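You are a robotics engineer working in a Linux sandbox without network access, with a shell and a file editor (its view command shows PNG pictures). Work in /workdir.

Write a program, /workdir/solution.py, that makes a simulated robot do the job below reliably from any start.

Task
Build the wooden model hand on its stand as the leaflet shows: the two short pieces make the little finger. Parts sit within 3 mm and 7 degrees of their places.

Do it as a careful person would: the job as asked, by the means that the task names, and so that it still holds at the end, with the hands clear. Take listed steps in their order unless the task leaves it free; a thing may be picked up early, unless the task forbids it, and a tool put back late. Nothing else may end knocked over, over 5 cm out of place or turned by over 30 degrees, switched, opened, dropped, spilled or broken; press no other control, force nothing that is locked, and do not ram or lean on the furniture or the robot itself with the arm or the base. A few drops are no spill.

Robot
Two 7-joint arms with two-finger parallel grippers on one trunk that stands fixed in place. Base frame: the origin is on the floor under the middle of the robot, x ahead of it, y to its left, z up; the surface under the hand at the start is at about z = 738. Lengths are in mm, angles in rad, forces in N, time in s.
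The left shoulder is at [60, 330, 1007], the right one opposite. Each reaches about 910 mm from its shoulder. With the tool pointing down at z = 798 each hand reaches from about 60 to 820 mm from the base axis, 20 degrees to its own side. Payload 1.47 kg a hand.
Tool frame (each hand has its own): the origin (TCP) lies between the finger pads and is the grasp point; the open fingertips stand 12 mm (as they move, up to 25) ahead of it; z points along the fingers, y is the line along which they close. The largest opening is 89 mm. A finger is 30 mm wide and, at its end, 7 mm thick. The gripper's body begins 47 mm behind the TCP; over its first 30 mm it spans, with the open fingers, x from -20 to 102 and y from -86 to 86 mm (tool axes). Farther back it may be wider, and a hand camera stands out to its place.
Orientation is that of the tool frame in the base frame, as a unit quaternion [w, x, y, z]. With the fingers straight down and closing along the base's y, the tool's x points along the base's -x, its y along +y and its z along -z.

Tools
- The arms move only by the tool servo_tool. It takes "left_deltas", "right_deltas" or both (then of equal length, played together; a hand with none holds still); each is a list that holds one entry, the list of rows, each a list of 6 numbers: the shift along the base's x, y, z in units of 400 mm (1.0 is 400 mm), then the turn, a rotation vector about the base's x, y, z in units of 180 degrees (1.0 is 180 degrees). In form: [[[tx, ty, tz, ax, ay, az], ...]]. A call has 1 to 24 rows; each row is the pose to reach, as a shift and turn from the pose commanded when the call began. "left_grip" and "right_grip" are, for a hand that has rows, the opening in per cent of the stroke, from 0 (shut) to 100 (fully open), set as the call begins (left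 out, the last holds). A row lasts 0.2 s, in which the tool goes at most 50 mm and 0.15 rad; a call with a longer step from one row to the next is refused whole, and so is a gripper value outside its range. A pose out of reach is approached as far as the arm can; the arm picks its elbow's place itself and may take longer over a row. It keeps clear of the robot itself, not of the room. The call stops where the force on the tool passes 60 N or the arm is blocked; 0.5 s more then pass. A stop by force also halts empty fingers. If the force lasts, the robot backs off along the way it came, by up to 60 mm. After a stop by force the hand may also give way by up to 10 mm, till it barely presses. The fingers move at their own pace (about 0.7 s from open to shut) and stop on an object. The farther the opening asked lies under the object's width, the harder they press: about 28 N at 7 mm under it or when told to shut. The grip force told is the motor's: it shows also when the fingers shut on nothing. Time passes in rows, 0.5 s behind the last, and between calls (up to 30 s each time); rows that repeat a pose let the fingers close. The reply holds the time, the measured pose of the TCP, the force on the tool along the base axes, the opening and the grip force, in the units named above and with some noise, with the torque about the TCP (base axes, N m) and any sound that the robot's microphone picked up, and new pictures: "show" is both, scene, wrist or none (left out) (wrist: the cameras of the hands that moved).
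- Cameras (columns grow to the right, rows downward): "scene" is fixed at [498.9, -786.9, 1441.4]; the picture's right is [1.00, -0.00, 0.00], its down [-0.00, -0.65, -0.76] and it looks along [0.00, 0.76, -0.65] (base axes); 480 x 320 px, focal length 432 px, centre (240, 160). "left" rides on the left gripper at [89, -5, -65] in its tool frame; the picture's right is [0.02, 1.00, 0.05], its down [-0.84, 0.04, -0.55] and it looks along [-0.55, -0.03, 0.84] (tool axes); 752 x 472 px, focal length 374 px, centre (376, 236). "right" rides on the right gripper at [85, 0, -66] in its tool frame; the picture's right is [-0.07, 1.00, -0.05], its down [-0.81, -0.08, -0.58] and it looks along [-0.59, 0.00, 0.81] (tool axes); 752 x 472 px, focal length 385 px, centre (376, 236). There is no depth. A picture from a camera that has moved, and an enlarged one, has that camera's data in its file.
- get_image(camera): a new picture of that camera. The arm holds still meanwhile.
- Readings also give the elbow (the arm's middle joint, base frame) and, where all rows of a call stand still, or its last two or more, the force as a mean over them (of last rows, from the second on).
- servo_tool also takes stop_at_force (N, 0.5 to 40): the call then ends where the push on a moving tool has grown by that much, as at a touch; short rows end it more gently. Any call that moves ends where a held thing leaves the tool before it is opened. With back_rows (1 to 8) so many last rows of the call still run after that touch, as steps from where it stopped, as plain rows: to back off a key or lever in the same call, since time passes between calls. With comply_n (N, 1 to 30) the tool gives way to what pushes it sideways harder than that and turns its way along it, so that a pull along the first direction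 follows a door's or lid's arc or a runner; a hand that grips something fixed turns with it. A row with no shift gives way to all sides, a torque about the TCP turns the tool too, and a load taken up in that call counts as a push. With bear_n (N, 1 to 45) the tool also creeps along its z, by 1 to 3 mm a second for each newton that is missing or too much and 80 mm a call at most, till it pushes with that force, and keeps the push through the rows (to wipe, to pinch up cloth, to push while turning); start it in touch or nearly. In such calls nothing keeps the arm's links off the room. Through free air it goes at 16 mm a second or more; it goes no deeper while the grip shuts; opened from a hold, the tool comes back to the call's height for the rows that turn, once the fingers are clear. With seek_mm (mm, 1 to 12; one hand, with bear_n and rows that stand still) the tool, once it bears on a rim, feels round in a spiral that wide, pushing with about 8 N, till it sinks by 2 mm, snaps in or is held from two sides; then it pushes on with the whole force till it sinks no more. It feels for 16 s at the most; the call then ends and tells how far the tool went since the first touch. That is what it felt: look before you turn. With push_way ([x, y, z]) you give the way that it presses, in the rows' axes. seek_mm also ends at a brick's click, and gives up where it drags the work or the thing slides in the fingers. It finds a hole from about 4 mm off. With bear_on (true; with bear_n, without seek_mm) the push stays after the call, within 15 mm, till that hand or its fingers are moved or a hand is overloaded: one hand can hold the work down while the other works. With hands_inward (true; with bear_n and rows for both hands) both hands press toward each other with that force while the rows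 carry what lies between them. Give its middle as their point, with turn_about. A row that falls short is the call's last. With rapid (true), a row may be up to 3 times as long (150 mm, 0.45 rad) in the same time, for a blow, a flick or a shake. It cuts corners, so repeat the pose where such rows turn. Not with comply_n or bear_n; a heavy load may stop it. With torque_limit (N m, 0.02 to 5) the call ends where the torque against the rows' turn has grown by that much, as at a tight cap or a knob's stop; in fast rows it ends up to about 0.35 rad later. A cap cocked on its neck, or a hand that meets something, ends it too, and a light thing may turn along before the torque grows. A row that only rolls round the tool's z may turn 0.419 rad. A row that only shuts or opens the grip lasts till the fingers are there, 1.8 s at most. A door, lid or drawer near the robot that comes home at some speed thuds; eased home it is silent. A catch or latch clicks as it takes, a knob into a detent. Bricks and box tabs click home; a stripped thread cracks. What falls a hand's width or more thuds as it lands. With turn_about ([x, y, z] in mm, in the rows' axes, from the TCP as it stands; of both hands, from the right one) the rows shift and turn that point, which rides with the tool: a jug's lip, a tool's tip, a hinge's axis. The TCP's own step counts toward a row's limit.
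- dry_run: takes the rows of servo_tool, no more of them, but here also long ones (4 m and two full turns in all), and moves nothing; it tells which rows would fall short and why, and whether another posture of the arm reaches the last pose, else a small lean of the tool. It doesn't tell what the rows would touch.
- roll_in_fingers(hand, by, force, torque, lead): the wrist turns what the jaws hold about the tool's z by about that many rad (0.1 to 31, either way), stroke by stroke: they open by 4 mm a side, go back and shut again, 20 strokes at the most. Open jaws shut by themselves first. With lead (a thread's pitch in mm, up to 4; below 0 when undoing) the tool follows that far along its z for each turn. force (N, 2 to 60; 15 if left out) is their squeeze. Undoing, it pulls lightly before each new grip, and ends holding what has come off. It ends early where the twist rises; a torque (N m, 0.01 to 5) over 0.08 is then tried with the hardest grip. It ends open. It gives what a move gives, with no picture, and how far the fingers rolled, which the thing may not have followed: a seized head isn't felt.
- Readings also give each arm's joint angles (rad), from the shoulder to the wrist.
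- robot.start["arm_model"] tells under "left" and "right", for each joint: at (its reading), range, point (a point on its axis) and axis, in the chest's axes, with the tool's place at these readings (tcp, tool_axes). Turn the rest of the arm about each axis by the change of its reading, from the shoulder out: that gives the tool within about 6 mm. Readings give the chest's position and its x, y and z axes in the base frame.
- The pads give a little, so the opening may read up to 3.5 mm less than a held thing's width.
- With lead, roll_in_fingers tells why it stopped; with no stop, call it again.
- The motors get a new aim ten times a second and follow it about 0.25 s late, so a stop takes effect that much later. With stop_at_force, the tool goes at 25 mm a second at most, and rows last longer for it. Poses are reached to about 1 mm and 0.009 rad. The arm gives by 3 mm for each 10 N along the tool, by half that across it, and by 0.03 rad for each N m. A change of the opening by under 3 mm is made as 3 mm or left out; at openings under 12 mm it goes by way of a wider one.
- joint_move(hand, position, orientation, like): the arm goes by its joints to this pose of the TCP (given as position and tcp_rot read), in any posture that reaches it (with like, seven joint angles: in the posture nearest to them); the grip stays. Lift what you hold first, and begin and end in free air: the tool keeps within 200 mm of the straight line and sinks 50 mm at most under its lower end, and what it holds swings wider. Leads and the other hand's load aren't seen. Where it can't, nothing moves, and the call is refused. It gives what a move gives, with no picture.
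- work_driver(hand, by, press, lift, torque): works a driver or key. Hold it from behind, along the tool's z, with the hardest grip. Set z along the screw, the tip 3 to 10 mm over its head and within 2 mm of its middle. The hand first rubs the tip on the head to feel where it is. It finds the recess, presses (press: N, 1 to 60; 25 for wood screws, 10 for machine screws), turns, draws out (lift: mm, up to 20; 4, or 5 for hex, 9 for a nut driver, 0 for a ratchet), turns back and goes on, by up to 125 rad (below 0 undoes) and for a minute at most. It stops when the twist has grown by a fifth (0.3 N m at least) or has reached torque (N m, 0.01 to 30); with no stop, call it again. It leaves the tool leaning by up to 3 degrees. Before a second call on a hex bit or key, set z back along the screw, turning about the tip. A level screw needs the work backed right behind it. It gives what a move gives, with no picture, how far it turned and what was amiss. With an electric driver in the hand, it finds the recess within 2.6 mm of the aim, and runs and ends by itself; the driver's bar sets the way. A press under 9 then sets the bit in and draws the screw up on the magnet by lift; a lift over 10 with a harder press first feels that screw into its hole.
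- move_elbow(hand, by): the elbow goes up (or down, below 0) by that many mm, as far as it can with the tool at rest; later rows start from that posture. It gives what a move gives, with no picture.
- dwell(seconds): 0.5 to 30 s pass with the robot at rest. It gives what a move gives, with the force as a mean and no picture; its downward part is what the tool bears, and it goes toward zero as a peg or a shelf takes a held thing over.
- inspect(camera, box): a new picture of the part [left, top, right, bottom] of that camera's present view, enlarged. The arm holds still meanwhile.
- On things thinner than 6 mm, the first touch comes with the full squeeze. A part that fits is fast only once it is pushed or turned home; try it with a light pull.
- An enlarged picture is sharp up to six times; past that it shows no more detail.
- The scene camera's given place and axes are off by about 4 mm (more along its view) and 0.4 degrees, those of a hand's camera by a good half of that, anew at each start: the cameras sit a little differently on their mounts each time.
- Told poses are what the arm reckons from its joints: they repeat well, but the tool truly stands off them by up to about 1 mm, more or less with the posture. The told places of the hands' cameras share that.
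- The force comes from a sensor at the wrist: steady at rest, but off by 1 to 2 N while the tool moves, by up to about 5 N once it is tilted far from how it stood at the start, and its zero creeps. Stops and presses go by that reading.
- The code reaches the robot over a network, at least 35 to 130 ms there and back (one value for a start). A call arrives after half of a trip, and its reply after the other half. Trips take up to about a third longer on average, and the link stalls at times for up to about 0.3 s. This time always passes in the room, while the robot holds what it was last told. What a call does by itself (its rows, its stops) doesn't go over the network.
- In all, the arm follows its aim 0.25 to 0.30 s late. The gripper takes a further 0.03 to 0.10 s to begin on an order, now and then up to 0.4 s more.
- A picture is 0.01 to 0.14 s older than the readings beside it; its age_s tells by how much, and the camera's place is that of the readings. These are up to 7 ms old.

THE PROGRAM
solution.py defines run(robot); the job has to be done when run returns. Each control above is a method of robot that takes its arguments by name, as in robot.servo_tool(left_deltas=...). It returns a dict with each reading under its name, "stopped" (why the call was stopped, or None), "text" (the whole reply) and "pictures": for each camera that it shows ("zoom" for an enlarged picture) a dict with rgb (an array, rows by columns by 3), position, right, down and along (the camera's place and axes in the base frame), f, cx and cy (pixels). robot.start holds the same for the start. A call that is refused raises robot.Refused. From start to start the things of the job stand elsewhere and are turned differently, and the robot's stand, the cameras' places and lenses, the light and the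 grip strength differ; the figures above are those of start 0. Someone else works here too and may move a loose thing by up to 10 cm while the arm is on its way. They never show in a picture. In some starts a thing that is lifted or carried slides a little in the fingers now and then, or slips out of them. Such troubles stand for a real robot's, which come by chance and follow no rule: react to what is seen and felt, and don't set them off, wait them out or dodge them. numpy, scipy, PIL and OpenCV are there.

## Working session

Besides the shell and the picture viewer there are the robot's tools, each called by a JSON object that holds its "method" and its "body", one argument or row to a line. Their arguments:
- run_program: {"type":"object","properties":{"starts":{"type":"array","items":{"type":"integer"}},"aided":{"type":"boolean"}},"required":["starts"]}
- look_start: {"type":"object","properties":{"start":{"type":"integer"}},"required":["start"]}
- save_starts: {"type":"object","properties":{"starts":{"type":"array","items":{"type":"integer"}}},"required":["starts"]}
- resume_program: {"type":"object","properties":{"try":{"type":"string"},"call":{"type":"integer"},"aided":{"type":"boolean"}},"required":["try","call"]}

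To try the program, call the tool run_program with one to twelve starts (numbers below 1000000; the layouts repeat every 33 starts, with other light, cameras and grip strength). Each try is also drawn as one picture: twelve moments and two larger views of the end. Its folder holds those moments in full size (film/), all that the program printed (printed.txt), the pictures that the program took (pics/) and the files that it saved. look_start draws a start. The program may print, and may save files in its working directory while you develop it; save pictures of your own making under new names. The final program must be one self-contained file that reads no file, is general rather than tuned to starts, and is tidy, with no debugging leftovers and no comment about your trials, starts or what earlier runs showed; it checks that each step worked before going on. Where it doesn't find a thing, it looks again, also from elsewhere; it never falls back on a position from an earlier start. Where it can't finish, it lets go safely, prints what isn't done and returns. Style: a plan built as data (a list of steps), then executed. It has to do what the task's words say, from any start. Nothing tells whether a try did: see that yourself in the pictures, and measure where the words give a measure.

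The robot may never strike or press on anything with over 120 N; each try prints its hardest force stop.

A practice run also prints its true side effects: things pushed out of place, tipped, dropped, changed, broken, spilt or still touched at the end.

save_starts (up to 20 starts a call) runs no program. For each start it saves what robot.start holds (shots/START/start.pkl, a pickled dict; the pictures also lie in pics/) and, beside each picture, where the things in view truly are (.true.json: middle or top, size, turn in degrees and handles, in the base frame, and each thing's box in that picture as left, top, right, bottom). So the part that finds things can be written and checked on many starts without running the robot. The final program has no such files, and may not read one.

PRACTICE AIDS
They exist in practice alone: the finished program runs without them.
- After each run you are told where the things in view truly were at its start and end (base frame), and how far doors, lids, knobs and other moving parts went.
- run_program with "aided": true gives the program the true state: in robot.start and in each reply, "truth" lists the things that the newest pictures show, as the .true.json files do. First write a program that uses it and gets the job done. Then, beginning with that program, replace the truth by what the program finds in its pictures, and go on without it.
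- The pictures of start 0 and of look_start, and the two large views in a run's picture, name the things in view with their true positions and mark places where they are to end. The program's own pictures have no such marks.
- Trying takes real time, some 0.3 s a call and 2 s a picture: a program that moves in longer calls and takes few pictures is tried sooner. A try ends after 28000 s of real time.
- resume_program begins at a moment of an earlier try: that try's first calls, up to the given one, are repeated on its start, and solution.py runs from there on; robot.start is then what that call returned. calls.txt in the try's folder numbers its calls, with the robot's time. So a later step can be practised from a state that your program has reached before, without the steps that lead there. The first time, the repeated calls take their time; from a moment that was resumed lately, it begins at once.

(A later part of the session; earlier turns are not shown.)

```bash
s=s.replace('''        mat = ndimage.binary_opening(self.ground''','''        self.plain = self.raised[..., PALE] + self.raised[..., DARK]
        mat = ndimage.binary_opening(self.ground''')
s=s.replace('''def stands_upright(part):
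    return part.pose[2, 2] > 0.95


def freedom(part):
    return UPRIGHT if stands_upright(part) else LOOSE
''','''def freedom(part):
    return UPRIGHT if part.pose[2, 2] > 0.999 else LOOSE


def merit(part):
    return part.merit
''')
open(p,'w').write(s)
p='src/b_shapes.py'; s=open(p).read()
s=s.replace("        self.support = 0.0\n","        self.support = self.merit = 0.0\n"); open(p,'w').write(s)
E
cat > src/g_bench.py <<'E'
# ----------------------------------------------- looking and moving about

EYE_HEIGHT = 1180.0
FIXED = np.full(6, 1e-4)

# Where the cameras go to look over the table and what they aim at, from its middle.
TOUR = [((-270, 260), (-190, 200)), ((-130, 200), (-30, 110)), ((110, 170), (120, 90)), ((150, 0), (150, 0)),
        ((-150, 0), (-40, 0)), ((-290, 60), (-240, 50)), ((-270, -150), (-190, -110)),
        ((-130, -200), (-20, -110)), ((130, -200), (130, -110))]
TOUR_SHIFTS = [(0, 0), (40, -90), (-40, 90), (70, 30), (-60, -50)]


class Bench:
    """Both arms, the cameras, and what is known of the things on the table."""

    def __init__(self, robot):
        self.link = Link(robot)
        self.arms = {name: Arm(self.link, name) for name in ("left", "right")}
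        self.lenses = robot.start["pictures"]
        self.optics = Optics()
        self.optics.balance("scene", self.lenses["scene"]["rgb"])
        self.table = EYE_HEIGHT - 165
        self.clutter = np.zeros((0, 4))
        self.stand = self.hand = None
        self.loose, self.spots, self.mistakes = [], [], []
        self.shifts = itertools.cycle(TOUR_SHIFTS)
        eye, along = camera_pose(self.lenses["scene"])[:3, [3, 2]].T
        self.middle = (eye + along * (860 - eye[2]) / along[2])[:2] + [40, 0]
        self.parks = {}

    @property
    def scale(self):
        return self.optics.scale

    def other(self, arm):
        return next(other for other in self.arms.values() if other is not arm)

    def parts(self):
        return [part for part in (self.stand, self.hand, *self.loose) if part]

    def view(self, camera, picture, point=None):
        """The picture as a view, in which the arms hide what they stand in front of."""
        view = View(picture, camera, self.optics)
        depth = np.inf if point is None else view.project(point)[1]
        for arm in self.arms.values():
            for hull, margin in arm.hulls():
                if view.project(hull)[1].min() - margin < depth + 10:
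                    view.paint(view.hidden, hull, margin)
            if arm.held and point is None:
                view.hidden |= view.cover([arm.held], 4)
        return view

    def picture(self, camera):
        picture = self.link.call("get_image", camera=camera)["pictures"][camera]
        self.optics.balance(camera, picture["rgb"])
        return self.view(camera, picture)

    def close_up(self, camera, point, radius):
        """An enlarged view of what lies around a point, in a list that is empty if it is out of sight."""
        lens, arm = self.lenses[camera], self.arms.get(camera)
        local = carry(inverse(arm.pose @ arm.mount if arm else camera_pose(lens)), point)
        size = np.array(lens["rgb"].shape[1::-1])
        pixel = [lens["cx"], lens["cy"]] + lens["f"] * local[:2] / local[2]
        if local[2] < 40 or np.any(pixel < 0) or np.any(pixel > size):
            return []
        half = size / 2 * np.clip(2 * radius * lens["f"] / local[2] / size[1], 1 / 6, 0.95)
        pixel = np.clip(pixel, half, size - half)
        box = [round(v) for v in (*pixel - half, *pixel + half)]
        return [self.view(camera, self.link.call("inspect", camera=camera, box=box)["pictures"]["zoom"], point)]

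    def close_ups(self, point, radius, arm=None):
        """Enlarged views from all cameras; places count as the camera of this arm sees them."""
        views = [view for camera in self.optics.trim for view in self.close_up(camera, point, radius)]
        for view in views:
            view.doubt = 0.2 if arm and view.camera == arm.name else 1.5
        return views

    def room(self, arm, without=None, parked=False):
        """What the arm must keep clear of; the other arm counts where it stands, or as parked."""
        other = self.other(arm)
        joints = self.parks[other] if parked else other.joints
        hand = carry(other.frames(joints)[0], [[0, 0, 20], [0, 0, -50], [0, 0, -130], [85, 0, -90]])
        clouds = [self.clutter, padded(other.skeleton(joints), ARM_RADIUS + 15), padded(hand, 80)]
        clouds += [padded(part.points(SKIN, self.scale), 0) for part in self.parts() if part is not without]
        return Room(self.table, clouds)

    def travel(self, arm, joints):
        """Brings the arm to a posture on a free way."""
        move, rotvec = between(arm.pose, arm.frames(joints)[0])
        if np.linalg.norm(move) < 3 and np.linalg.norm(rotvec) < 0.03:
            return
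        skin = self.scale * SKIN[arm.held.kind] if arm.held else np.zeros((1, 3))
        for posture in self.room(arm).route(arm, joints, np.array([skin.min(0), skin.max(0)])):
            arm.swing(posture)

    def visit(self, arm, joints):
        """Travels with one arm while the other one watches from its parking place."""
        self.travel(self.other(arm), self.parks[self.other(arm)])
        self.travel(arm, joints)

    def park(self):
        for arm, joints in self.parks.items():
            self.travel(arm, joints)

    def first_free(self, arm, tools):
        """The posture for the first of these poses that is in reach and in free air, or None."""
        room = self.room(arm, parked=bool(self.parks))
        for tool in tools:
            joints = arm.posture(tool)
            if joints is not None and min(room.hand_gap(tool, 40), room.arm_gap(arm, joints)) >= AMPLE:
                return joints
        return None

    def lookout(self, arm, eye, target):
        away = unit((eye - arm.shoulder) * [1, 1, 0])
        return self.first_free(arm, (arm.aimed(eye + out * away, target, roll)
                                     for out in (0, 40, -40, 90, -100) for roll in (0, 0.8, -0.8)))

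    def aim_parks(self, target):
        parks = {arm: self.lookout(arm, np.array([430, 30 + 470 * arm.side, EYE_HEIGHT]), target)
                 for arm in self.arms.values()}
        self.parks = {arm: self.parks.get(arm, arm.joints) if joints is None else joints
                      for arm, joints in parks.items()}

    def tour(self):
        """Whole pictures of the table from many sides; each tour goes by other places."""
        middle = np.clip(self.middle, [520, -200], [620, 330])
        if not self.stand:
            for arm in self.arms.values():
                arm.slide(nudged(arm.pose, max(0, EYE_HEIGHT - 95 - arm.pose[2, 3]) * Z), 40)
                arm.set_opening(14)
            self.aim_parks(np.r_[middle, TABLE_GUESS])
        middle = middle + next(self.shifts)
        self.park()
        views = [self.picture(name) for name in self.arms]
        for eye, target in sorted(TOUR, key=lambda stop: middle[1] + stop[0][1] <= 0):
            arm = self.arms["left" if middle[1] + eye[1] > 0 else "right"]
            joints = self.lookout(arm, np.r_[middle + eye, EYE_HEIGHT], np.r_[middle + target, TABLE_GUESS])
            if joints is not None:
                self.visit(arm, joints)
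                views.append(self.picture(arm.name))
        return views

    def near_views(self, arm, point):
        """Views of the stand from close by, with the hand turned three ways."""
        outward = turn(heading(point - arm.shoulder) * Z)
        views = []
        for yaw, pitches in ((1.3, (0, 0.4, 0.8)), (0, (1.2, 1.4)), (-1.3, (0, 0.4, 0.8))):
            joints = self.first_free(arm, (
                shift(point) @ outward @ turn(-pitch * Y) @ turn(yaw * Z) @ turn(np.pi * X)
                @ shift(-carry(arm.mount, distance * (Z - 0.12 * Y)))
                for distance in (230, 300, 400) for pitch in pitches))
            if joints is not None:
                self.visit(arm, joints)
                views += self.close_up(arm.name, point, 70)
        return views

    def calibrate(self, views):
        """Measures the table's height, the kit's size and the cameras' seats on the stand."""
        survey = Survey(views, table_height(views, TABLE_GUESS))
        stand = survey.find_large("stand", survey.stand_places())
        spread, unknown = [20, 20, 6, 1e-4, 1e-4, 0.5], ("scale", "left", "right")
        fit([stand], views, spread, (7, 6, 5, 4, 3, 3, 2, 2), calibrate=unknown)
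        self.table = stand.pose[2, 3]
        self.clutter = Survey(views, self.table).clutter()
        middle = stand.middle(self.scale)
        self.aim_parks(middle)
        views = views + [view for arm in self.arms.values() for view in self.near_views(arm, middle)]
        fit([stand], views, spread, (5, 4, 3, 2, 2, 1.5, 1.5), calibrate=unknown)
        if stand.support < 0.45 or abs(self.scale - 1) > 0.15:
            self.optics.reset()
            raise Setback("the stand could not be measured")
        for view in self.close_up("scene", middle, 85):
            fit([stand], [view], FIXED, (16, 12, 8, 5, 3, 2, 1.5), calibrate=["scene"])
        self.stand = stand

    def find_tenon(self):
        """Turns the stand's pose to where its tenon fits the close-ups best."""
        views = self.close_ups(carry(self.stand.pose, 45 * Z), 45)
        tries = [Part("stand", self.stand.pose @ spin) for spin in spins(16)[:8]]
        for part in tries:
            fit([part], views, UPRIGHT, (3, 2, 1.5, 1), self.loose)
        self.stand = max(tries, key=lambda part: part.support)

    def look_around(self, wanted):
        """Finds the stand, what is built on it, the wanted loose parts and all that is in the way."""
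        views = self.tour()
        if not self.stand:
            self.calibrate(views)
        survey = Survey(views, self.table)
        wrist = self.scale * SEATS["wrist"][2, 3]
        if self.hand:
            built = self.hand.built
            hand = survey.match("palm", [self.hand.pose], built=built)
            self.hand = hand if hand.support > 0.45 else survey.find_large("palm", survey.stand_places(), wrist, built)
            self.stand.pose = self.hand.pose @ shift(-wrist * Z)
            survey.accept(self.hand)
        else:
            self.stand = survey.find_large("stand", survey.stand_places())
        survey.accept(self.stand)
        self.aim_parks(self.stand.middle(self.scale))
        self.park()
        self.loose = []
        if "palm" in wanted:
            self.loose.append(survey.find_large("palm", survey.bulks(survey.wood[..., 2:16].mean(2))))
            survey.accept(self.loose[0])
        self.loose += survey.find_pieces([kind for kind in wanted if kind in PIECES], self.close_ups, self.mistakes)
        self.clutter, self.spots = survey.clutter(), survey.free_spots()
        if not self.hand:
            self.find_tenon()

    def check_unmoved(self):
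        """Makes sure that the hands' cameras show wood wherever a part should be."""
        views = [self.picture(name) for name in self.arms]
        for part in self.parts():
            shares = []
            for view in views:
                pixels = view.project(part.points(INSIDE, self.scale))[0]
                seen = view.read(view.hidden, pixels, 1) == 0
                if seen.mean() > 0.6:
                    shares.append(np.mean(view.read(view.warmth, pixels[seen]) > 0.05))
            if max(shares, default=1) < 0.4:
                raise Setback(f"the {part.kind} is no longer where it was")


E
cat > src/h_builder.py <<'E'
# ---------------------------------------------------------------- building

ACTIONS_PER_STEP = 14
IN_HAND = np.array([4, 4, 4, 0.05, 0.05, 0.05])
MOUNTED = np.array([4, 4, 2, 0.01, 0.01, 0.05])
SEEN = 0.35


def aligned(part, seat, keyed):
    """The part's pose on the seat that needs the least turning."""
    if keyed:
        return seat if part.pose[:3, 0] @ seat[:3, 0] > 0 else seat @ turn(np.pi * Z)
    axis, upright = part.pose[:3, 2], seat[:3, 2]
    return nudged(part.pose, seat[:3, 3] - part.pose[:3, 3], unit(np.cross(axis, upright)) * angle(axis, upright))


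def misfit(pose, goal):
    """How far a pose lies beside the goal, above it and turned from it."""
    x, y, z = carry(inverse(goal), pose[:3, 3])
    return np.hypot(x, y), z, np.linalg.norm(between(pose, goal)[1])


class Builder(Bench):
    """Carries out the steps of the plan."""

    def done(self):
        return [PLAN[0], *self.hand.built] if self.hand else []

    def undone(self):
        names = [step.name for step in self.done()]
        return [step for step in PLAN if step.name not in names]

    def loaded_arm(self):
        return next((arm for arm in self.arms.values() if arm.held), None)

    def perform(self, step):
        """Works on a step till it is done; after a setback, it looks around anew."""
        stale = not any(part.kind == step.kind for part in self.loose)
        for _ in range(ACTIONS_PER_STEP):
            arm = self.loaded_arm()
            try:
                if stale:
                    wanted = [other.kind for other in self.undone()]
                    self.look_around(wanted[1:] if arm else wanted)
                    stale = False
                if not arm:
                    self.pick(self.choose(step))
                elif self.deliver(arm, step):
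                    return True
            except Setback as setback:
                print(f"{step.name}: {setback}")
                stale = True
        return False

    def goals(self, step):
        """Where the step's part may be put. The hand's camera sees most from the free side."""
        seat = (self.hand or self.stand).seat(step, self.scale)
        if self.hand:
            return places(step.kind, seat, seat[:3, 2], 0.0 if step.kind == "thumb" else 0.4)
        poses = [seat @ spin for spin in spins(2)]
        return [Place(0.5 + 0.5 * pose[:2, 0] @ unit(pose[:2, 3]), pose, Z) for pose in poses]

    def rests(self, kind):
        """Poses in which a part may be stood on the table for a while."""
        return [shift(spot) @ spin for spot in self.spots for spin in spins(1 if kind in PIECES else 6)]

    def rooms(self, part):
        return {arm: self.room(arm, part, parked=True) for arm in self.arms.values()}

    def stopovers(self, part, goals):
        """Yields places on the table from which the part can be brought to one of the goals."""
        rooms, grips = self.rooms(part), grips_on(part.kind, self.scale)
        for pose in self.rests(part.kind):
            if best_move(rooms, Part(part.kind, pose), grips, goals):
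                yield places(part.kind, pose, Z)

    def choose(self, step):
        """Plans how to take a part for the step: straight to its seat, else by way of the table."""
        parts = [part for part in self.loose if part.kind == step.kind]
        if not parts:
            raise Setback(f"no {step.kind} is in sight")
        grips, goals = grips_on(step.kind, self.scale), self.goals(step)
        moves = [best_move(self.rooms(part), part, grips, goals) for part in parts]
        if any(moves):
            return min(filter(None, moves), key=lambda move: (move.part.pose[2, 2] > 0.7, move.cost))
        for part in parts:
            for stopover in self.stopovers(part, goals):
                move = best_move(self.rooms(part), part, grips, stopover)
                if move:
                    return move
        raise Setback(f"no grip on the {step.kind} is in reach")

    def identify(self, arm, part):
        """Measures a loose part from close by, and makes sure that it is of its kind."""
        views = self.close_ups(part.middle(self.scale), 15 + 0.6 * HEIGHT[part.kind], arm)
        around = [other for other in self.parts() if other is not part]
        fit([part], views, freedom(part), (8, 6, 4, 2.5, 1.5, 1), around)
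        rivals = [Part(kind, part.pose) for kind in PIECES if kind != part.kind and part.kind in PIECES]
        for rival in rivals:
            fit([rival], views, freedom(rival), (4, 2, 1), around)
        if part.support < max([SEEN] + [rival.support for rival in rivals]):
            self.mistakes.append(part)
            raise Setback(f"what was taken for the {part.kind} does not look like it from close by")

    def pick(self, move):
        """Takes the part and lifts it, unless it turns out to lie elsewhere than planned."""
        _, arm, part, grip, take, _ = move
        grasp = inverse(part.pose) @ take.tool
        arm.set_opening(grip.width + SPARE)
        self.visit(arm, take.empty)
        self.check_unmoved()
        self.identify(arm, part)
        hover = arm.pose
        move, rotvec = between(take.tool, part.pose @ grasp)
        if np.linalg.norm(move) > 6 or np.linalg.norm(rotvec) > 0.15:
            return
        try:
            arm.slide(part.pose @ grasp @ shift((10 - BACK_OFF) * Z))
            if arm.slide(part.pose @ grasp, 5, force=8):
                raise Setback(f"the hand met something on its way to the {part.kind}")
            views = self.close_up(arm.name, part.middle(self.scale), 15 + 0.6 * HEIGHT[part.kind])
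            if views:
                fit([part], views, freedom(part), around=self.parts())
                if part.support < 0.2:
                    raise Setback(f"the {part.kind} is not between the fingers")
                aside = carry(inverse(arm.pose) @ part.pose, grasp[:3, 3])[1]
                if abs(aside) > 0.7:
                    arm.slide(arm.pose @ shift(np.clip(aside, -4, 4) * Y))
            arm.set_opening(0)
            if not -4.5 < arm.opening - grip.width < 2:
                arm.set_opening(grip.width + SPARE)
                raise Setback(f"the fingers did not close on the {part.kind}")
        except Setback:
            arm.slide(hover)
            raise
        self.loose.remove(part)
        arm.hold(part, grip.width)
        arm.servo([(height * take.place.up, np.zeros(3)) for height in (2, 5, 9, 14, 22, 35, 50, 65, LIFT)])

    def deliver(self, arm, step):
        """Puts the held part on its seat, or on the table for a new grip; tells if it is on its seat."""
        room, goals = self.room(arm, parked=True), self.goals(step)
        reach = room.best_reach(arm, arm.grip, ranked(arm, arm.grip, goals), 0.1)
        if reach:
            return self.put(arm, reach, step)
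        for stopover in self.stopovers(arm.held, goals):
            reach = room.best_reach(arm, arm.grip, ranked(arm, arm.grip, stopover), 0.1)
            if reach:
                self.put(arm, reach)
                return False
        self.let_go(arm)
        raise Setback(f"the {step.kind} needs another grip")

    def sight(self, arm, reach, step):
        """Measures the held part against what it goes onto; returns the pose that it is to reach."""
        held, base = arm.held, self.hand or self.stand
        parts = [held, base] if step else [held]
        low, high = reach.place.pose[:3, 3], held.middle(self.scale)
        views = self.close_ups((low + high) / 2, 30 + np.linalg.norm(high - low) / 2, arm)
        if not views:
            raise Setback(f"no camera shows the {held.kind}")
        spread, poses, tries = [IN_HAND, MOUNTED][:len(parts)], [part.pose for part in parts], []
        for slid, swung in itertools.product((0, 9, 18), (0, 0.3, -0.3)):
            for part, pose in zip(parts, poses):
                part.pose = pose
            held.pose = nudged(held.pose, -slid * Z, swung * arm.pose[:3, 1], carry(arm.pose, 12 * Z))
            fit(parts, views, spread, (7, 5, 3.5, 2.5, 1.5, 1, 1), self.parts())
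            tries.append((min(part.support for part in parts), [part.pose for part in parts]))
            if held.support > 0.6:
                break
        support, found = max(tries, key=lambda entry: entry[0])
        for part, pose in zip(parts, found if support > SEEN else poses):
            part.pose = pose
        if support <= SEEN:
            raise Setback(f"the {held.kind} or its seat is not where it should be")
        arm.hold(held, arm.grip.width)
        seat = base.seat(step, self.scale) if step else reach.place.pose
        return aligned(held, seat, step and not self.hand)

    def put(self, arm, reach, step=None):
        """Sets the held part on the step's seat or on the table; tells if it got there."""
        held, up = arm.held, reach.place.up
        pin = self.scale * (0 if not step else PEG_LENGTH if self.hand else TENON_LENGTH)
        self.visit(arm, reach.loaded)
        goal = self.sight(arm, reach, step)
        move, rotvec = between(reach.tool, goal @ arm.grip.tool)
        if np.linalg.norm(move) > 6 or np.linalg.norm(rotvec) > 0.2:
            return False
        try:
            arm.slide(nudged(goal, (LIFT - 8) * up) @ arm.grip.tool)
            for _ in range(3):
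                if arm.slide(nudged(goal, (pin + 4) * up) @ arm.grip.tool, 5, force=7):
                    raise Setback(f"the {held.kind} met something on its way down")
                goal = self.sight(arm, reach, step)
                aside, _, turned = misfit(held.pose, goal)
                if aside < 1.0 and turned < 0.03:
                    break
            self.press_home(arm, goal, pin)
        except Setback:
            arm.slide(nudged(arm.pose, (LIFT - misfit(held.pose, goal)[1]) * up), 10)
            raise
        arm.held = None
        arm.set_opening(arm.grip.width + SPARE)
        arm.servo([(-back * arm.pose[:3, 2], np.zeros(3)) for back in (3, 8, 16, 28, 42, 60, BACK_OFF)])
        held.pose = goal
        if not step:
            self.loose.append(held)
        elif not self.sits(step, held, arm):
            raise Setback(f"the {held.kind} does not sit in its place")
        elif self.hand:
            self.hand.built.append(step)
        else:
            self.hand = held
        return True

    def press_home(self, arm, goal, pin):
        """Lowers the held part onto its pin, and feels for the hole if it stops on top."""
        up = goal[:3, 2]

        def gap():
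            return misfit(arm.held.pose, goal)[1]

        aside = goal[:3, 3] + gap() * up - arm.held.pose[:3, 3]
        depths = [0, *np.linspace(1, gap() + 2, int(min(gap(), 36) / 1.8) + 2)]
        arm.servo([(aside - depth * up, np.zeros(3)) for depth in depths], stop_at_force=4)
        if pin and gap() > pin - 4:
            arm.servo([(np.zeros(3), np.zeros(3))] * 2, bear_n=6, seek_mm=3, push_way=(-up).tolist())
        if 1.5 < gap() < pin - 3:
            arm.slide(nudged(arm.pose, -(gap() + 7) * up), 2, force=12)
        if gap() > 2.5:
            raise Setback(f"the {arm.held.kind} stopped {gap():.0f} mm short of its place")

    def sits(self, step, part, arm=None):
        """Whether the cameras show the part on the step's seat."""
        base = self.stand if step is PLAN[0] else Part(
            "palm", self.hand.pose, [other for other in self.hand.built if other is not step])
        views = self.close_ups(part.pose[:3, 3], 20 + HEIGHT[part.kind], arm)
        if not views:
            return False
        fit([part, base], views, [IN_HAND, MOUNTED], (4, 2.5, 1.5, 1, 1), [self.stand, *self.loose])
        aside, above, turned = misfit(part.pose, aligned(part, base.seat(step, self.scale), False))
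        return part.support > SEEN and np.hypot(aside, above) < 3 and turned < np.radians(7)

    def let_go(self, arm):
        """Lowers the held part onto a free spot till it touches, and opens the fingers."""
        for spot in self.spots:
            lowest = arm.held.points(SKIN, self.scale)[:, 2].min()
            joints = self.first_free(arm, [nudged(arm.pose, spot + 60 * Z - [*arm.pose[:2, 3], lowest], yaw * Z)
                                           for yaw in (0, 0.8, -0.8)])
            if joints is not None:
                self.visit(arm, joints)
                break
        hover = arm.pose
        arm.slide(nudged(hover, (self.table - hover[2, 3]) * Z), 5, force=4)
        arm.held = None
        arm.set_opening(arm.grip.width + SPARE)
        arm.slide(arm.pose @ shift(-40 * Z), 10)
        arm.slide(nudged(arm.pose, LIFT * Z))

    def review(self):
        """With the hands clear, strikes from the built pieces those that no longer sit in place."""
        self.park()
        missing = [step.name for step in self.hand.built
                   if not self.sits(step, Part(step.kind, self.hand.seat(step, self.scale)))]
        self.hand.built = [step for step in self.hand.built if step.name not in missing]

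    def leave(self):
        """Lets go of anything still held, and takes the hands away."""
        try:
            if self.loaded_arm():
                self.let_go(self.loaded_arm())
            self.park()
        except Setback as setback:
            print(setback)


def run(robot):
    builder = Builder(robot)
    for _ in range(2):
        if builder.undone() and all(builder.perform(step) for step in builder.undone()):
            builder.review()
    builder.leave()
    undone = [step.name for step in builder.undone()]
    print("Not done: " + ", ".join(undone) if undone else "The hand is built.")
E
sed -i 's/^CELL = 4.0/TABLE_GUESS = 740.0\nCELL = 4.0/' src/e_survey.py
cat > dev/trace.py <<'E'


# ---- dev tracing (not part of the final program)
import pickle as _pk, time as _tm, traceback as _tb
np.set_printoptions(precision=2, suppress=True, linewidth=200)
_run, _fit, _B, _REC, _TRUE, _N = run, fit, [], [], {}, [0]
def _wrap(cls, name, after=None, before=None):
    f = getattr(cls, name)
    def g(self, *a, **k):
        if before: before(self, *a, **k)
        r = f(self, *a, **k)
        if after: after(self, r, *a, **k)
        return r
    setattr(cls, name, g)
def _p(*a): print(f"[{_N[0]} t{_B[0].link.readings['time']:.0f} c{_tm.process_time():.0f}]", *a, flush=True)
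def _called(self, r, control, **k):
    _N[0] += 1
    if r.get('stopped'): _p('  STOP', control, r['stopped'])
    if k.get('seek_mm'): _p('  SEEK', r['text'][:300].replace('\n', ' '))
    for l in r['text'].split('\n'):
        if 'sound' in l or 'heard' in l: _p('  SOUND', l)
_wrap(Link, 'call', _called)
_wrap(Bench, '__init__', lambda s, r, *a: _B.append(s))
def _viewed(s, v, camera, picture, point=None):
    v.n = _N[0]; v.gain = s.optics.gains[camera].copy()
_wrap(Bench, 'view', _viewed)
def _pack(v): return dict(camera=v.camera, n=v.n, told=v.told, f=v.f, middle=v.middle, jpg=cv2.imencode('.png' if _N[0] < 0 else '.jpg', v.rgb, [1, 98, 7, 0x111111])[1], hidden=cv2.imencode('.png', v.hidden)[1], gain=v.gain, doubt=v.doubt)
_SEENV = {}
def fit(parts, views, spread=UPRIGHT, reaches=(6, 4, 2.5, 1.5, 1), around=(), calibrate=()):
    import sys
    who = sys._getframe(1).f_code.co_name
    pp = lambda ps: [(p.kind, p.pose.copy(), [s.name for s in p.built], p.support) for p in ps]
    before = pp(parts); op = views[0].optics; o0 = (op.scale, {k: v.copy() for k, v in op.trim.items()})
    _fit(parts, views, spread, reaches, around, calibrate)
    for v in views:
        if v.n not in _SEENV: _SEENV[v.n] = _pack(v)
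    if who == 'match': return
    _REC.append(dict(n=_N[0], who=who, before=before, after=pp(parts), around=pp([p for p in around if p not in parts]), views=[v.n for v in views], slack=[v.slack for v in views], spread=spread, reaches=reaches, calibrate=calibrate, optics=o0))
    if who == 'find_tenon': return
    _p(' ', who, ''.join(v.camera[0] for v in views), *[f"{p.kind} {p.support:.2f} d{between(b[1], p.pose)[0].round(1)} r{np.degrees(between(b[1], p.pose)[1]).round(1)}" for p, b in zip(parts, before)], *([op.scale, op.trim] if calibrate == ['scene'] else []))
def _state(s):
    pp = lambda p: p and (p.kind, p.pose.copy(), [t.name for t in p.built], p.support)
    return dict(n=_N[0], who='state', readings={k: v for k, v in s.link.readings.items() if k != 'pictures'}, table=s.table, clutter=np.float32(s.clutter), spots=s.spots, stand=pp(s.stand), hand=pp(s.hand), loose=[pp(p) for p in s.loose],
                parks={a.name: j for a, j in s.parks.items()}, optics=(s.scale, {k: v.copy() for k, v in s.optics.trim.items()}), held={a.name: (pp(a.held), tuple(a.grip)) for a in s.arms.values() if a.held})
_wrap(Bench, 'tour', lambda s, r: _REC.append(dict(n=_N[0], who='tour', views=[v.n for v in r])) or [_SEENV.setdefault(v.n, _pack(v)) for v in r])
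_wrap(Bench, 'look_around', lambda s, r, w: _p('SURVEY table %.1f' % s.table, *[f"\n     {p.kind} {p.middle(s.scale).round()} up {p.pose[2,2]:.1f} yaw {np.degrees(heading(p.pose[:, 0])):.0f} m{p.merit:.2f} s{p.support:.2f}" for p in s.parts()]))
def _gr(t): return f"tcp{t[:3,3].round(1)} z{t[:3,2].round(2)}"
_wrap(Builder, 'choose', lambda s, m, step: _p('CHOOSE', step.name, m.arm.name, m.part.pose[:3, 3].round(), f"cost {m.grip.cost:.1f}+{m.take.cost:.1f}+{m.give.cost:.1f}", _gr(m.grip.tool), 'to', m.give.tool[:3, 3].round()), lambda s, step: _REC.append(_state(s)))
_wrap(Builder, 'deliver', None, lambda s, arm, step: _REC.append(_state(s)))
_wrap(Builder, 'put', None, lambda s, arm, reach, step=None: _p(' PUT', step and step.name, f"open {arm.opening - arm.grip.width:.1f} cost {reach.cost:.1f}", _gr(reach.tool), 'x', reach.tool[:3, 0].round(1)))
_wrap(Builder, 'press_home', lambda s, r, arm, goal, pin: _p('  home', np.array(misfit(arm.held.pose, goal)), s.link.readings[arm.name + '_ft_force']), lambda s, arm, goal, pin: _p('  above', np.array(misfit(arm.held.pose, goal)), s.link.readings[arm.name + '_ft_force']))
def run(robot):
    try:
        _run(robot)
    except Exception:
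        print('CRASH', _tb.format_exc())
    _p('END')
    start = {**robot.start, 'pictures': {n: {**p, 'rgb': np.zeros(p['rgb'].shape[:2] + (0,))} for n, p in robot.start['pictures'].items()}}
    _pk.dump((start, _REC, _SEENV), open('rec.pkl', 'wb'))
    print('\n' * 3000)
E
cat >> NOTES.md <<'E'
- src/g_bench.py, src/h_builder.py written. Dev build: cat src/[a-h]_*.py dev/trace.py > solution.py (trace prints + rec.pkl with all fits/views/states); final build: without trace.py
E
cat src/[a-h]_*.py dev/trace.py > solution.py && python3 -c "import solution" && wc -l solution.py
```

```text
1708 solution.py
```

{"method": "run_program", "body": {
  "starts": [0]
}}

```text
start 0: the program ran to its end; ended at 1201 s after 824 calls; force stops 0; side effects: none; picture: runs/015_start0/film.png
truly, at the start (base frame, mm): wrist stand middle [641.0, -176.0, 770.0], turned 92.0 degrees; wooden palm middle [710.0, -268.0, 788.0], turned 46.0 degrees; long finger joint middle [393.0, -69.0, 762.0], turned -94.0 degrees; long fingertip middle [478.0, -163.0, 764.0], turned -6.0 degrees; long finger joint middle [473.0, 99.0, 762.0], turned 154.0 degrees; long fingertip middle [585.0, 161.0, 764.0], turned 152.0 degrees; long finger joint middle [637.0, -52.0, 762.0], turned 53.0 degrees; long fingertip middle [585.0, 16.0, 776.0], turned -32.0 degrees; short finger joint middle [466.0, -107.0, 756.0], turned 127.0 degrees; short fingertip middle [431.0, 66.0, 757.0], turned -150.0 degrees; thick thumb middle [536.0, -39.0, 780.0], turned 70.0 degrees; peg board middle [516.0, 6.0, 748.0], turned -69.0 degrees
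truly, at the end (base frame, mm): wrist stand middle [641.0, -176.0, 770.0], turned 92.0 degrees; wooden palm middle [641.0, -184.0, 837.0], turned 91.0 degrees; long finger joint middle [641.0, -187.0, 900.0], turned -37.0 degrees; long fingertip middle [642.0, -187.0, 938.0], turned 54.0 degrees; long finger joint middle [642.0, -210.0, 894.0], turned -162.0 degrees; long fingertip middle [642.0, -163.0, 934.0], turned -160.0 degrees; long finger joint middle [641.0, -164.0, 895.0], turned 112.0 degrees; long fingertip middle [642.0, -211.0, 933.0], turned 5.0 degrees; short finger joint middle [641.0, -141.0, 883.0], turned -176.0 degrees; short fingertip middle [641.0, -141.0, 908.0], turned -147.0 degrees; thick thumb middle [642.0, -247.0, 849.0], turned 43.0 degrees; door lever middle [693.0, 612.0, 1018.0], turned to -0.0 degrees (shut 0.0, open 40.0); grooved post middle [736.0, -408.0, 820.0], turned -64.0 degrees; grooved post middle [792.0, -380.0, 820.0], turned -64.0 degrees; peep sight middle [702.0, -547.0, 760.0], turned 22.0 degrees
truly, parts that move: door turns from 0 (shut) to 100 (open) degrees: 0 at the start, 0 to 0 on the way, 0 at the end; door lever turns from 0 (shut) to 40 (open) degrees: -0 at the start, -0 to -0 on the way, -0 at the end
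```

```bash
cd /workdir; grep -v '^$' runs/015_start0/printed.txt | grep -v 'identify' | cut -c1-190 | head -150
```

```text
[33 t46 c5]   calibrate lrlllrrrrrr stand 0.87 d[ 1.3  1.  -5.5] r[0.  0.  1.2]
[49 t77 c8]   calibrate lrlllrrrrrrlllrrr stand 0.81 d[ 0.2 -0.6 -0.1] r[ 0.  -0.   0.4]
[50 t77 c8]   calibrate s stand 0.78 d[ 0.  0. -0.] r[ 0. -0.  0.] 1.062629989781925 {'left': array([-0.17, -1.4 ,  3.41,  0.  , -0.  ,  0.  ]), 'right': array([-0.99,  1.28, -5.73,  0.  ,  
[54 t84 c30] SURVEY table 737.2 
     stand [ 642. -174.  769.] up 1.0 yaw 92 m0.00 s0.79 
     palm [ 715. -262.  788.] up 1.0 yaw 46 m1.29 s0.86 
     long tip [ 477. -162.  764.] up 1.0 yaw -5 m1.41 s0.91 
     long tip [585.  16. 777.] up 1.0 yaw 16 m1.41 s0.92 
     long tip [585. 162. 764.] up 1.0 yaw 8 m1.40 s0.91 
     thumb [535. -39. 781.] up 1.0 yaw -1 m1.39 s0.92 
     short tip [431.  66. 757.] up 1.0 yaw -3 m1.37 s0.89 
     long joint [636. -52. 763.] up 1.0 yaw -1 m1.37 s0.88 
     long joint [392. -69. 763.] up 1.0 yaw 3 m1.35 s0.87 
     short joint [ 465. -107.  756.] up 1.0 yaw -2 m1.34 s0.84 
     long joint [473.  99. 763.] up 1.0 yaw 6 m1.32 s0.86
[54 t84 c31] CHOOSE palm right [ 715. -262.  737.] cost 0.5+0.6+0.6 tcp[ 7.   0.  63.7] z[ 0. -0. -1.] to [ 641. -167.  849.]
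[64 t116 c31]   pick r palm 0.74 d[-0.2 -0.2 -0.1] r[ 0.  -0.   0.1]
[66 t120 c31]  PUT palm open -0.8 cost 0.6 tcp[ 641.5 -165.7  848.4] z[ 0.  0. -1.] x [-0.  1.  0.]
[70 t122 c31]   sight lrs palm 0.62 d[ 0.1  0.4 -0. ] r[ 0.1  0.1 -0.3] stand 0.79 d[-0.9 -2.2  0.6] r[ 0.1 -0.1 -0.2]
[75 t126 c32]   sight lrs palm 0.62 d[-0.4 -0.4 -0.1] r[-0.2 -0.1  0.1] stand 0.83 d[-0.5 -0.2  0.1] r[-0.   0.1  0. ]
[75 t126 c32]   above [ 0.15 20.44  0.01] [-0.3, 0.2, -1.0]
[76 t130 c32]   home [0.44 0.03 0.01] [-1.9, -0.5, 2.4]
[81 t133 c32]   sits lrs palm 0.74 d[ 0.7  0.4 -0.1] r[0.1 0.  0. ] stand 0.84 d[ 0.4 -0.   0.2] r[ 0.1 -0.1 -0.7]
[81 t133 c32] CHOOSE thumb right [535. -39. 751.] cost 0.0+0.0+0.1 tcp[ 0.   0.  59.4] z[ 0. -0. -1.] to [ 643. -263.  873.]
[91 t143 c33]   pick r thumb 0.95 d[-0.4 -0.6 -0.3] r[-0.  -0.   2.6]
[93 t147 c33]  PUT thumb open -2.4 cost 0.0 tcp[ 644.1 -263.   874.2] z[-0.01  0.57 -0.82] x [1.  0.2 0.1]
[98 t150 c33]   sight lrs thumb 0.91 d[-0.5  0.5 -0.5] r[-0.   0.5 -0.4] palm 0.81 d[0.5 0.1 0.3] r[-0.2 -0.1  0. ]
[103 t155 c33]   sight lrs thumb 0.90 d[ 0.7 -0.1  1. ] r[ 0.  -0.5 -0.4] palm 0.80 d[-0.3 -0.1 -0. ] r[-0.1  0.  -0. ]
[103 t155 c33]   above [ 0.61 16.4   0.01] [-0.3, -0.2, -0.7]
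[104 t158 c33]   home [ 0.55 -0.02  0.01] [-0.8, -1.7, 1.8]
[109 t161 c34]   sits lrs thumb 0.86 d[ 0.4 -0.2  0.8] r[ 3.5 -0.1  0.5] palm 0.87 d[0.2 0.2 0.3] r[0.  0.  0.2]
[109 t161 c35] CHOOSE index finger's joint right [473.  99. 738.] cost 0.0+0.0+0.3 tcp[ 0.   0.  38.4] z[ 0. -0. -1.] to [ 642. -211.  908.]
[120 t173 c35]   pick r long joint 0.93 d[-0.6 -0.4 -0.2] r[ 0.  -0.  10.9]
[122 t177 c35]  PUT index finger's joint open -0.9 cost 0.4 tcp[ 642.2 -209.5  908.3] z[ 0. -0. -1.] x [-0.1  1.  -0. ]
[126 t180 c35]   sight lrs long joint 0.91 d[0.3 0.  0.1] r[0.2 0.1 0.1] palm 0.73 d[-0.   0.2 -0.5] r[ 0.   0.1 -0. ]
[131 t184 c36]   sight lrs long joint 0.92 d[-0.1  0.3 -0.1] r[-0.1 -0.1  0. ] palm 0.69 d[-0.1 -0.1  0.1] r[-0.  -0.1  0. ]
[131 t184 c36]   above [ 0.53 15.91  0.  ] [-0.5, 0.1, -0.4]
[132 t188 c36]   home [ 0.14 -0.39  0.  ] [-1.1, -0.5, 3.3]
[137 t191 c36]   sits lrs long joint 0.93 d[-0.3  0.9  0.7] r[0.3 0.3 0.1] palm 0.76 d[-0.2  0.3  1.1] r[-0.  0.  0.]
[137 t191 c37] CHOOSE middle finger's joint right [392. -69. 738.] cost 0.0+0.1+0.5 tcp[ 3.5  0.  38.4] z[ 0. -0. -1.] to [ 641. -184.  913.]
[147 t202 c38]   pick r long joint 0.91 d[-0.5 -0.3 -0.4] r[-0.  -0.  -0.4]
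[149 t206 c38]  PUT middle finger's joint open -0.6 cost 0.5 tcp[ 640.5 -182.7  913.2] z[ 0. -0. -1.] x [-0.  1. -0.]
[153 t208 c38]   sight lrs long joint 0.86 d[-0.8  0.7  0.4] r[0.2 0.  0. ] palm 0.70 d[-0.2  0.7 -0.2] r[ 0.   0.1 -0.1]
[158 t213 c39]   sight lrs long joint 0.77 d[-0.1 -0.2 -0.2] r[-0.1  0.3  0. ] palm 0.67 d[ 0.3 -0.5  0.2] r[ 0.1 -0.1 -0. ]
[158 t213 c39]   above [ 0.46 15.92  0.01] [-0.2, 0.0, -0.3]
[159 t216 c39]   home [0.48 0.12 0.01] [-0.8, -0.4, 2.4]
[164 t220 c39]   sits lrs long joint 0.85 d[-0.   0.2  0.1] r[-0.4  0.8 -0.1] palm 0.72 d[-0.1  0.5  0.1] r[-0.1  0.2  0.2]
[164 t220 c40] CHOOSE ring finger's joint right [636. -52. 738.] cost 0.0+0.2+0.5 tcp[ 3.5  0.  38.4] z[ 0. -0. -1.] to [ 640. -160.  909.]
[174 t230 c40]   pick r long joint 0.93 d[-0.7 -0.1 -0.2] r[ 0.  -0.   1.6]
[177 t235 c40]  PUT ring finger's joint open -0.6 cost 0.5 tcp[ 639.7 -159.4  909.5] z[ 0.01  0.   -1.  ] x [-0.  1.  0.]
[181 t237 c41]   sight lrs long joint 0.88 d[-0.8  0.4 -0. ] r[-0.2 -0.7  0. ] palm 0.59 d[-0.1  0.3 -0.4] r[-0.1  0.3 -0. ]
[186 t242 c41]   sight lrs long joint 0.75 d[-0.4 -0.3 -0.2] r[0.1 0.5 0.1] palm 0.65 d[-0.1 -0.4  0.1] r[ 0.  -0.1  0.1]
[186 t242 c41]   above [ 0.35 16.09  0.  ] [-0.5, 0.3, -0.1]
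[187 t245 c41]   home [ 0.16 -0.01  0.01] [-1.8, -0.1, 3.2]
[192 t248 c41]   sits lrs long joint 0.86 d[ 0.3 -0.1  0. ] r[-0.7  0.   0. ] palm 0.69 d[ 0.1  0.4 -0.2] r[-0.1  0.  -0. ]
[192 t248 c42] CHOOSE little finger's joint right [ 465. -107.  738.] cost 0.6+0.3+0.7 tcp[ 3.5  0.  35. ] z[ 0. -0. -1.] to [ 640. -138.  899.]
[202 t259 c43]   pick r short joint 0.92 d[ 0.  -0.2  0.2] r[ 0.  -0.  -9.8]
[205 t264 c43]  PUT little finger's joint open -0.5 cost 0.9 tcp[ 641.  -137.2  898.7] z[-0. -0. -1.] x [ 0.1  1.  -0. ]
[209 t266 c43]   sight lrs short joint 0.83 d[ 0.1 -0.3 -0. ] r[-0.3  0.6  0. ] palm 0.57 d[0.3 0.3 0.2] r[-0.1  0.1 -0.1]
[214 t271 c43]   sight lrs short joint 0.64 d[-0.2 -0.  -0.4] r[-0.7  0.2 -0.1] palm 0.58 d[-0.4  0.2  0. ] r[ 0.1 -0.   0.1]
[218 t272 c44]   sight lrs short joint 0.69 d[ 0.3 -0.2  0. ] r[-0.2 -0.1 -0.1] palm 0.57 d[ 0.2 -0.  -0.2] r[ 0. -0.  0.]
[218 t272 c44]   above [ 0.62 15.61  0.  ] [-0.4, 0.2, -0.5]
[219 t276 c44]   home [0.47 0.11 0.  ] [-1.5, 0.0, 2.3]
[224 t279 c44]   sits lrs short joint 0.85 d[ 0.6 -0.8  0.1] r[-1.  -0.1 -0.1] palm 0.62 d[-0.  -0.2 -0. ] r[-0.1  0.1 -1.1]
[224 t279 c45] CHOOSE index finger's tip right [585.  16. 750.] cost 0.1+0.0+0.2 tcp[-4.1  0.  45. ] z[ 0.34 -0.   -0.94] to [ 640. -214.  952.]
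[234 t290 c46]   pick r long tip 0.93 d[-0.4  0.1  0.2] r[ 0.  -0.   8.1]
[236 t294 c46]  PUT index finger's tip open -0.6 cost 0.2 tcp[ 641.  -213.7  951.1] z[ 0.13  0.32 -0.94] x [0.3 0.9 0.3]
[241 t297 c46]   sight lrs long tip 0.91 d[ 0.1 -0.3 -0.3] r[ 0.1  0.4 -0. ] palm 0.61 d[-0.1 -0.4 -0.1] r[-0.2  0.  -0.9]
[246 t302 c46]   sight lrs long tip 0.92 d[0.  0.4 0.1] r[ 0.6 -0.7  0.1] palm 0.51 d[-0.1 -0.3 -0. ] r[-0.1  0.  -0.2]
[246 t302 c46]   above [ 0.52 15.38  0.01] [-0.4, -0.2, -0.2]
[247 t305 c46]   home [ 0.44 -0.43  0.01] [-0.6, -0.2, 1.8]
[252 t308 c47]   sits lrs long tip 0.92 d[ 0.  -0.3  0.1] r[ 0.2 -0.1  0.1] palm 0.55 d[0.1 0.1 0.3] r[ 0.  -0.1  0.3]
[252 t308 c48] CHOOSE middle finger's tip right [ 477. -162.  738.] cost 0.0+0.0+0.5 tcp[ 3.5  0.  39.1] z[ 0. -0. -1.] to [ 641. -183.  951.]
[263 t320 c49]   pick r long tip 0.92 d[-0.1 -0.6 -0.2] r[ 0. -0.  6.]
[265 t324 c49]  PUT middle finger's tip open -0.3 cost 0.6 tcp[ 640.6 -182.6  951.1] z[-0. -0. -1.] x [ 0.1  1.  -0. ]
[269 t326 c49]   sight lrs long tip 0.87 d[-1.1 -0.4  0.7] r[-0.9  0.2  0.2] palm 0.57 d[0.2 0.7 0.6] r[ 0.2 -0.1  0.2]
[274 t331 c49]   sight lrs long tip 0.81 d[-0.3  0.2 -0.5] r[ 0.4  0.1 -0.1] palm 0.46 d[-0.2 -0.5 -0.1] r[-0.2  0.  -0.1]
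[274 t331 c49]   above [ 0.41 15.74  0.01] [-0.2, 0.3, -0.3]
[275 t334 c49]   home [0.6  0.33 0.01] [-0.9, -0.1, 2.9]
[280 t338 c50]   sits lrs long tip 0.94 d[ 0.2 -1.   0.1] r[-1.4  0.1 -0.2] palm 0.59 d[0.2 0.2 0.1] r[ 0.1 -0.1  0.2]
[280 t338 c51] CHOOSE ring finger's tip right [585. 162. 738.] cost 0.3+0.1+0.6 tcp[-0.6  0.  56.8] z[ 0.34 -0.   -0.94] to [ 641. -164.  965.]
[290 t349 c51]   pick r long tip 0.93 d[0.3 0.1 0.1] r[ 0. -0.  3.]
[292 t353 c51]  PUT ring finger's tip open -1.9 cost 0.8 tcp[ 641.1 -164.3  964.4] z[ 0.01  0.34 -0.94] x [0.  0.9 0.3]
[296 t355 c52]   sight lrs long tip 0.92 d[ 0.1 -0.9  0.1] r[-0.  -0.2 -0.2] palm 0.52 d[-0.3  0.1  0.3] r[0.  0.  0.2]
[301 t360 c52]   sight lrs long tip 0.78 d[-0.1 -0.1 -1.1] r[ 0.6 -0.3 -0. ] palm 0.44 d[ 0.2 -0.1 -0.6] r[ 0. -0.  0.]
[301 t360 c52]   above [ 0.33 16.21  0.02] [-0.1, -0.2, -0.3]
[302 t364 c52]   home [0.38 0.01 0.02] [-0.6, -0.2, 1.7]
[307 t367 c52]   sits lrs long tip 0.83 d[ 0.  -1.1  0.5] r[-1.   0.1  0. ] palm 0.51 d[-0.1 -0.1  0.4] r[-0. -0.  0.]
[307 t367 c54] CHOOSE little finger's tip right [431.  66. 738.] cost 0.0+0.1+0.8 tcp[ 3.5  0.  35.4] z[ 0. -0. -1.] to [ 640. -137.  924.]
[317 t378 c55]   pick r short tip 0.92 d[-0.  -0.2 -0.3] r[ 0.  -0.  -9.2]
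[320 t383 c55]  PUT little finger's tip open -0.4 cost 1.2 tcp[ 641.4 -136.4  924.2] z[-0. -0. -1.] x [ 0.1  1.  -0. ]
[324 t384 c56]   sight lrs short tip 0.87 d[ 0.7 -1.8 -0.5] r[-0.4 -0.1 -0. ] palm 0.42 d[-0.1 -0.1  0.1] r[ 0.1  0.  -0.1]
[329 t389 c56]   sight lrs short tip 0.81 d[-1.1  1.5  0.3] r[0.3 1.1 0. ] palm 0.43 d[0.  0.1 0.3] r[ 0.  -0.1  0.1]
[333 t391 c56]   sight lrs short tip 0.79 d[ 0.4  0.  -0.3] r[ 0.6 -0.2  0. ] palm 0.44 d[ 0.1 -0.1 -0.1] r[ 0.  0. -0.]
[333 t391 c56]   above [ 0.38 16.12  0.01] [-0.6, 0.1, -0.2]
[334 t394 c56]   home [ 0.44 -0.38  0.01] [-1.1, 0.0, 2.5]
[339 t398 c57]   sits lrs short tip 0.69 d[ 0.8 -0.9 -0.2] r[-0.4 -0.  -0.1] palm 0.46 d[ 0.2  0.4 -0.2] r[ 0.1  0.1 -0.4]
[343 t401 c57]   sits lrs thumb 0.90 d[0.5 0.  0.5] r[ 3.7 -0.1  0.3] palm 0.40 d[ 0.6  1.4 -0.8] r[ 0.5 -0.  -0.3]
[346 t401 c57]   sits lrs long joint 0.92 d[-0.  -0.3 -0.3] r[-0.1  0.6 -0.1] palm 0.47 d[ 0.5  0.2 -0.4] r[ 0.3  0.  -0.4]
[349 t401 c58]   sits lrs long joint 0.00 d[0. 0. 0.] r[0. 0. 0.] palm 0.55 d[ 0.6  0.3 -0.4] r[ 0.2  0.  -0.5]
[352 t401 c58]   sits lrs long joint 0.00 d[0. 0. 0.] r[0. 0. 0.] palm 0.55 d[ 0.6  0.3 -0.3] r[ 0.2  0.  -0.5]
[355 t401 c58]   sits lrs short joint 0.88 d[ 1.   0.1 -0.5] r[-0.3  0.2 -0.1] palm 0.46 d[ 0.6  0.5 -0.4] r[ 0.4  0.  -0.5]
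[358 t401 c59]   sits lrs long tip 0.88 d[ 0.1 -0.6 -0.2] r[-0.4 -0.   0.1] palm 0.45 d[ 0.3 -0.1 -0.1] r[ 0.   0.1 -0.5]
[361 t401 c59]   sits lrs long tip 0.92 d[ 0.3 -0.   0.1] r[0.6 0.1 0.1] palm 0.47 d[ 0.3 -0.5  0.1] r[ 0.2  0.1 -0.6]
[364 t401 c59]   sits lrs long tip 0.86 d[ 0.1 -1.5  0.2] r[-1.3  0.7  0.4] palm 0.46 d[ 0.4 -0.3 -0.1] r[ 0.1  0.1 -0.6]
[367 t401 c59]   sits lrs short tip 0.83 d[ 0.9 -0.9 -0.2] r[-0.7  0.3 -0. ] palm 0.47 d[ 0.3 -0.1  0.1] r[ 0.2  0.  -0.5]
[403 t445 c67] SURVEY table 737.2 
     stand [ 641. -175.  770.] up 1.0 yaw 90 m0.00 s0.84 
     palm [ 641. -175.  836.] up 1.0 yaw 90 m0.87 s0.62 
     long joint [ 848. -352.  775.] up 1.0 yaw -10 m0.84 s0.40 
     long joint [ 701. -547.  761.] up 1.0 yaw 6 m0.80 s0.37
middle finger's joint: no grip on the long joint is in reach
[439 t519 c195] SURVEY table 737.2 
     stand [ 641. -176.  770.] up 1.0 yaw 90 m0.00 s0.84 
     palm [ 641. -175.  836.] up 1.0 yaw 90 m0.92 s0.61
middle finger's joint: no long joint is in sight
[474 t560 c202] SURVEY table 737.2 
     stand [ 641. -175.  770.] up 1.0 yaw 90 m0.00 s0.84 
     palm [ 641. -175.  836.] up 1.0 yaw 90 m0.87 s0.63 
     long joint [ 701. -547.  761.] up 1.0 yaw -8 m0.82 s0.40 
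     long joint [ 848. -355.  776.] up 1.0 yaw 62 m0.81 s0.39
middle finger's joint: no grip on the long joint is in reach
middle finger's joint: joint_move was refused: it found no way there; nothing moved
[530 t662 c327] SURVEY table 737.2 
     stand [ 641. -175.  770.] up 1.0 yaw 90 m0.00 s0.84 
     palm [ 641. -175.  836.] up 1.0 yaw 90 m0.91 s0.60 
     long joint [ 701. -547.  761.] up 1.0 yaw -1 m0.82 s0.41 
     long joint [ 849. -355.  775.] up 1.0 yaw -6 m0.81 s0.39
middle finger's joint: no grip on the long joint is in reach
[566 t735 c444] SURVEY table 737.2 
     stand [ 641. -175.  770.] up 1.0 yaw 90 m0.00 s0.84 
     palm [ 641. -175.  836.] up 1.0 yaw 90 m0.87 s0.62 
     long joint [ 701. -547.  761.] up 1.0 yaw 9 m0.81 s0.38 
     long joint [ 848. -353.  775.] up 1.0 yaw 11 m0.80 s0.38
middle finger's joint: no grip on the long joint is in reach
[602 t809 c571] SURVEY table 737.2 
     stand [ 641. -175.  770.] up 1.0 yaw 90 m0.00 s0.84 
     palm [ 641. -175.  836.] up 1.0 yaw 90 m0.92 s0.60
middle finger's joint: no long joint is in sight
[638 t850 c577] SURVEY table 737.2 
     stand [ 641. -175.  770.] up 1.0 yaw 90 m0.00 s0.84 
     palm [ 641. -175.  836.] up 1.0 yaw 90 m0.88 s0.63 
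     long joint [ 701. -547.  761.] up 1.0 yaw -5 m0.80 s0.39 
     long joint [ 848. -355.  776.] up 1.0 yaw 46 m0.80 s0.38
middle finger's joint: no grip on the long joint is in reach
middle finger's joint: joint_move was refused: it found no way there; nothing moved
[695 t950 c706] SURVEY table 737.2 
     stand [ 641. -175.  770.] up 1.0 yaw 90 m0.00 s0.84 
     palm [ 641. -175.  836.] up 1.0 yaw 90 m0.91 s0.60 
     long joint [ 701. -547.  761.] up 1.0 yaw 1 m0.81 s0.40 
```

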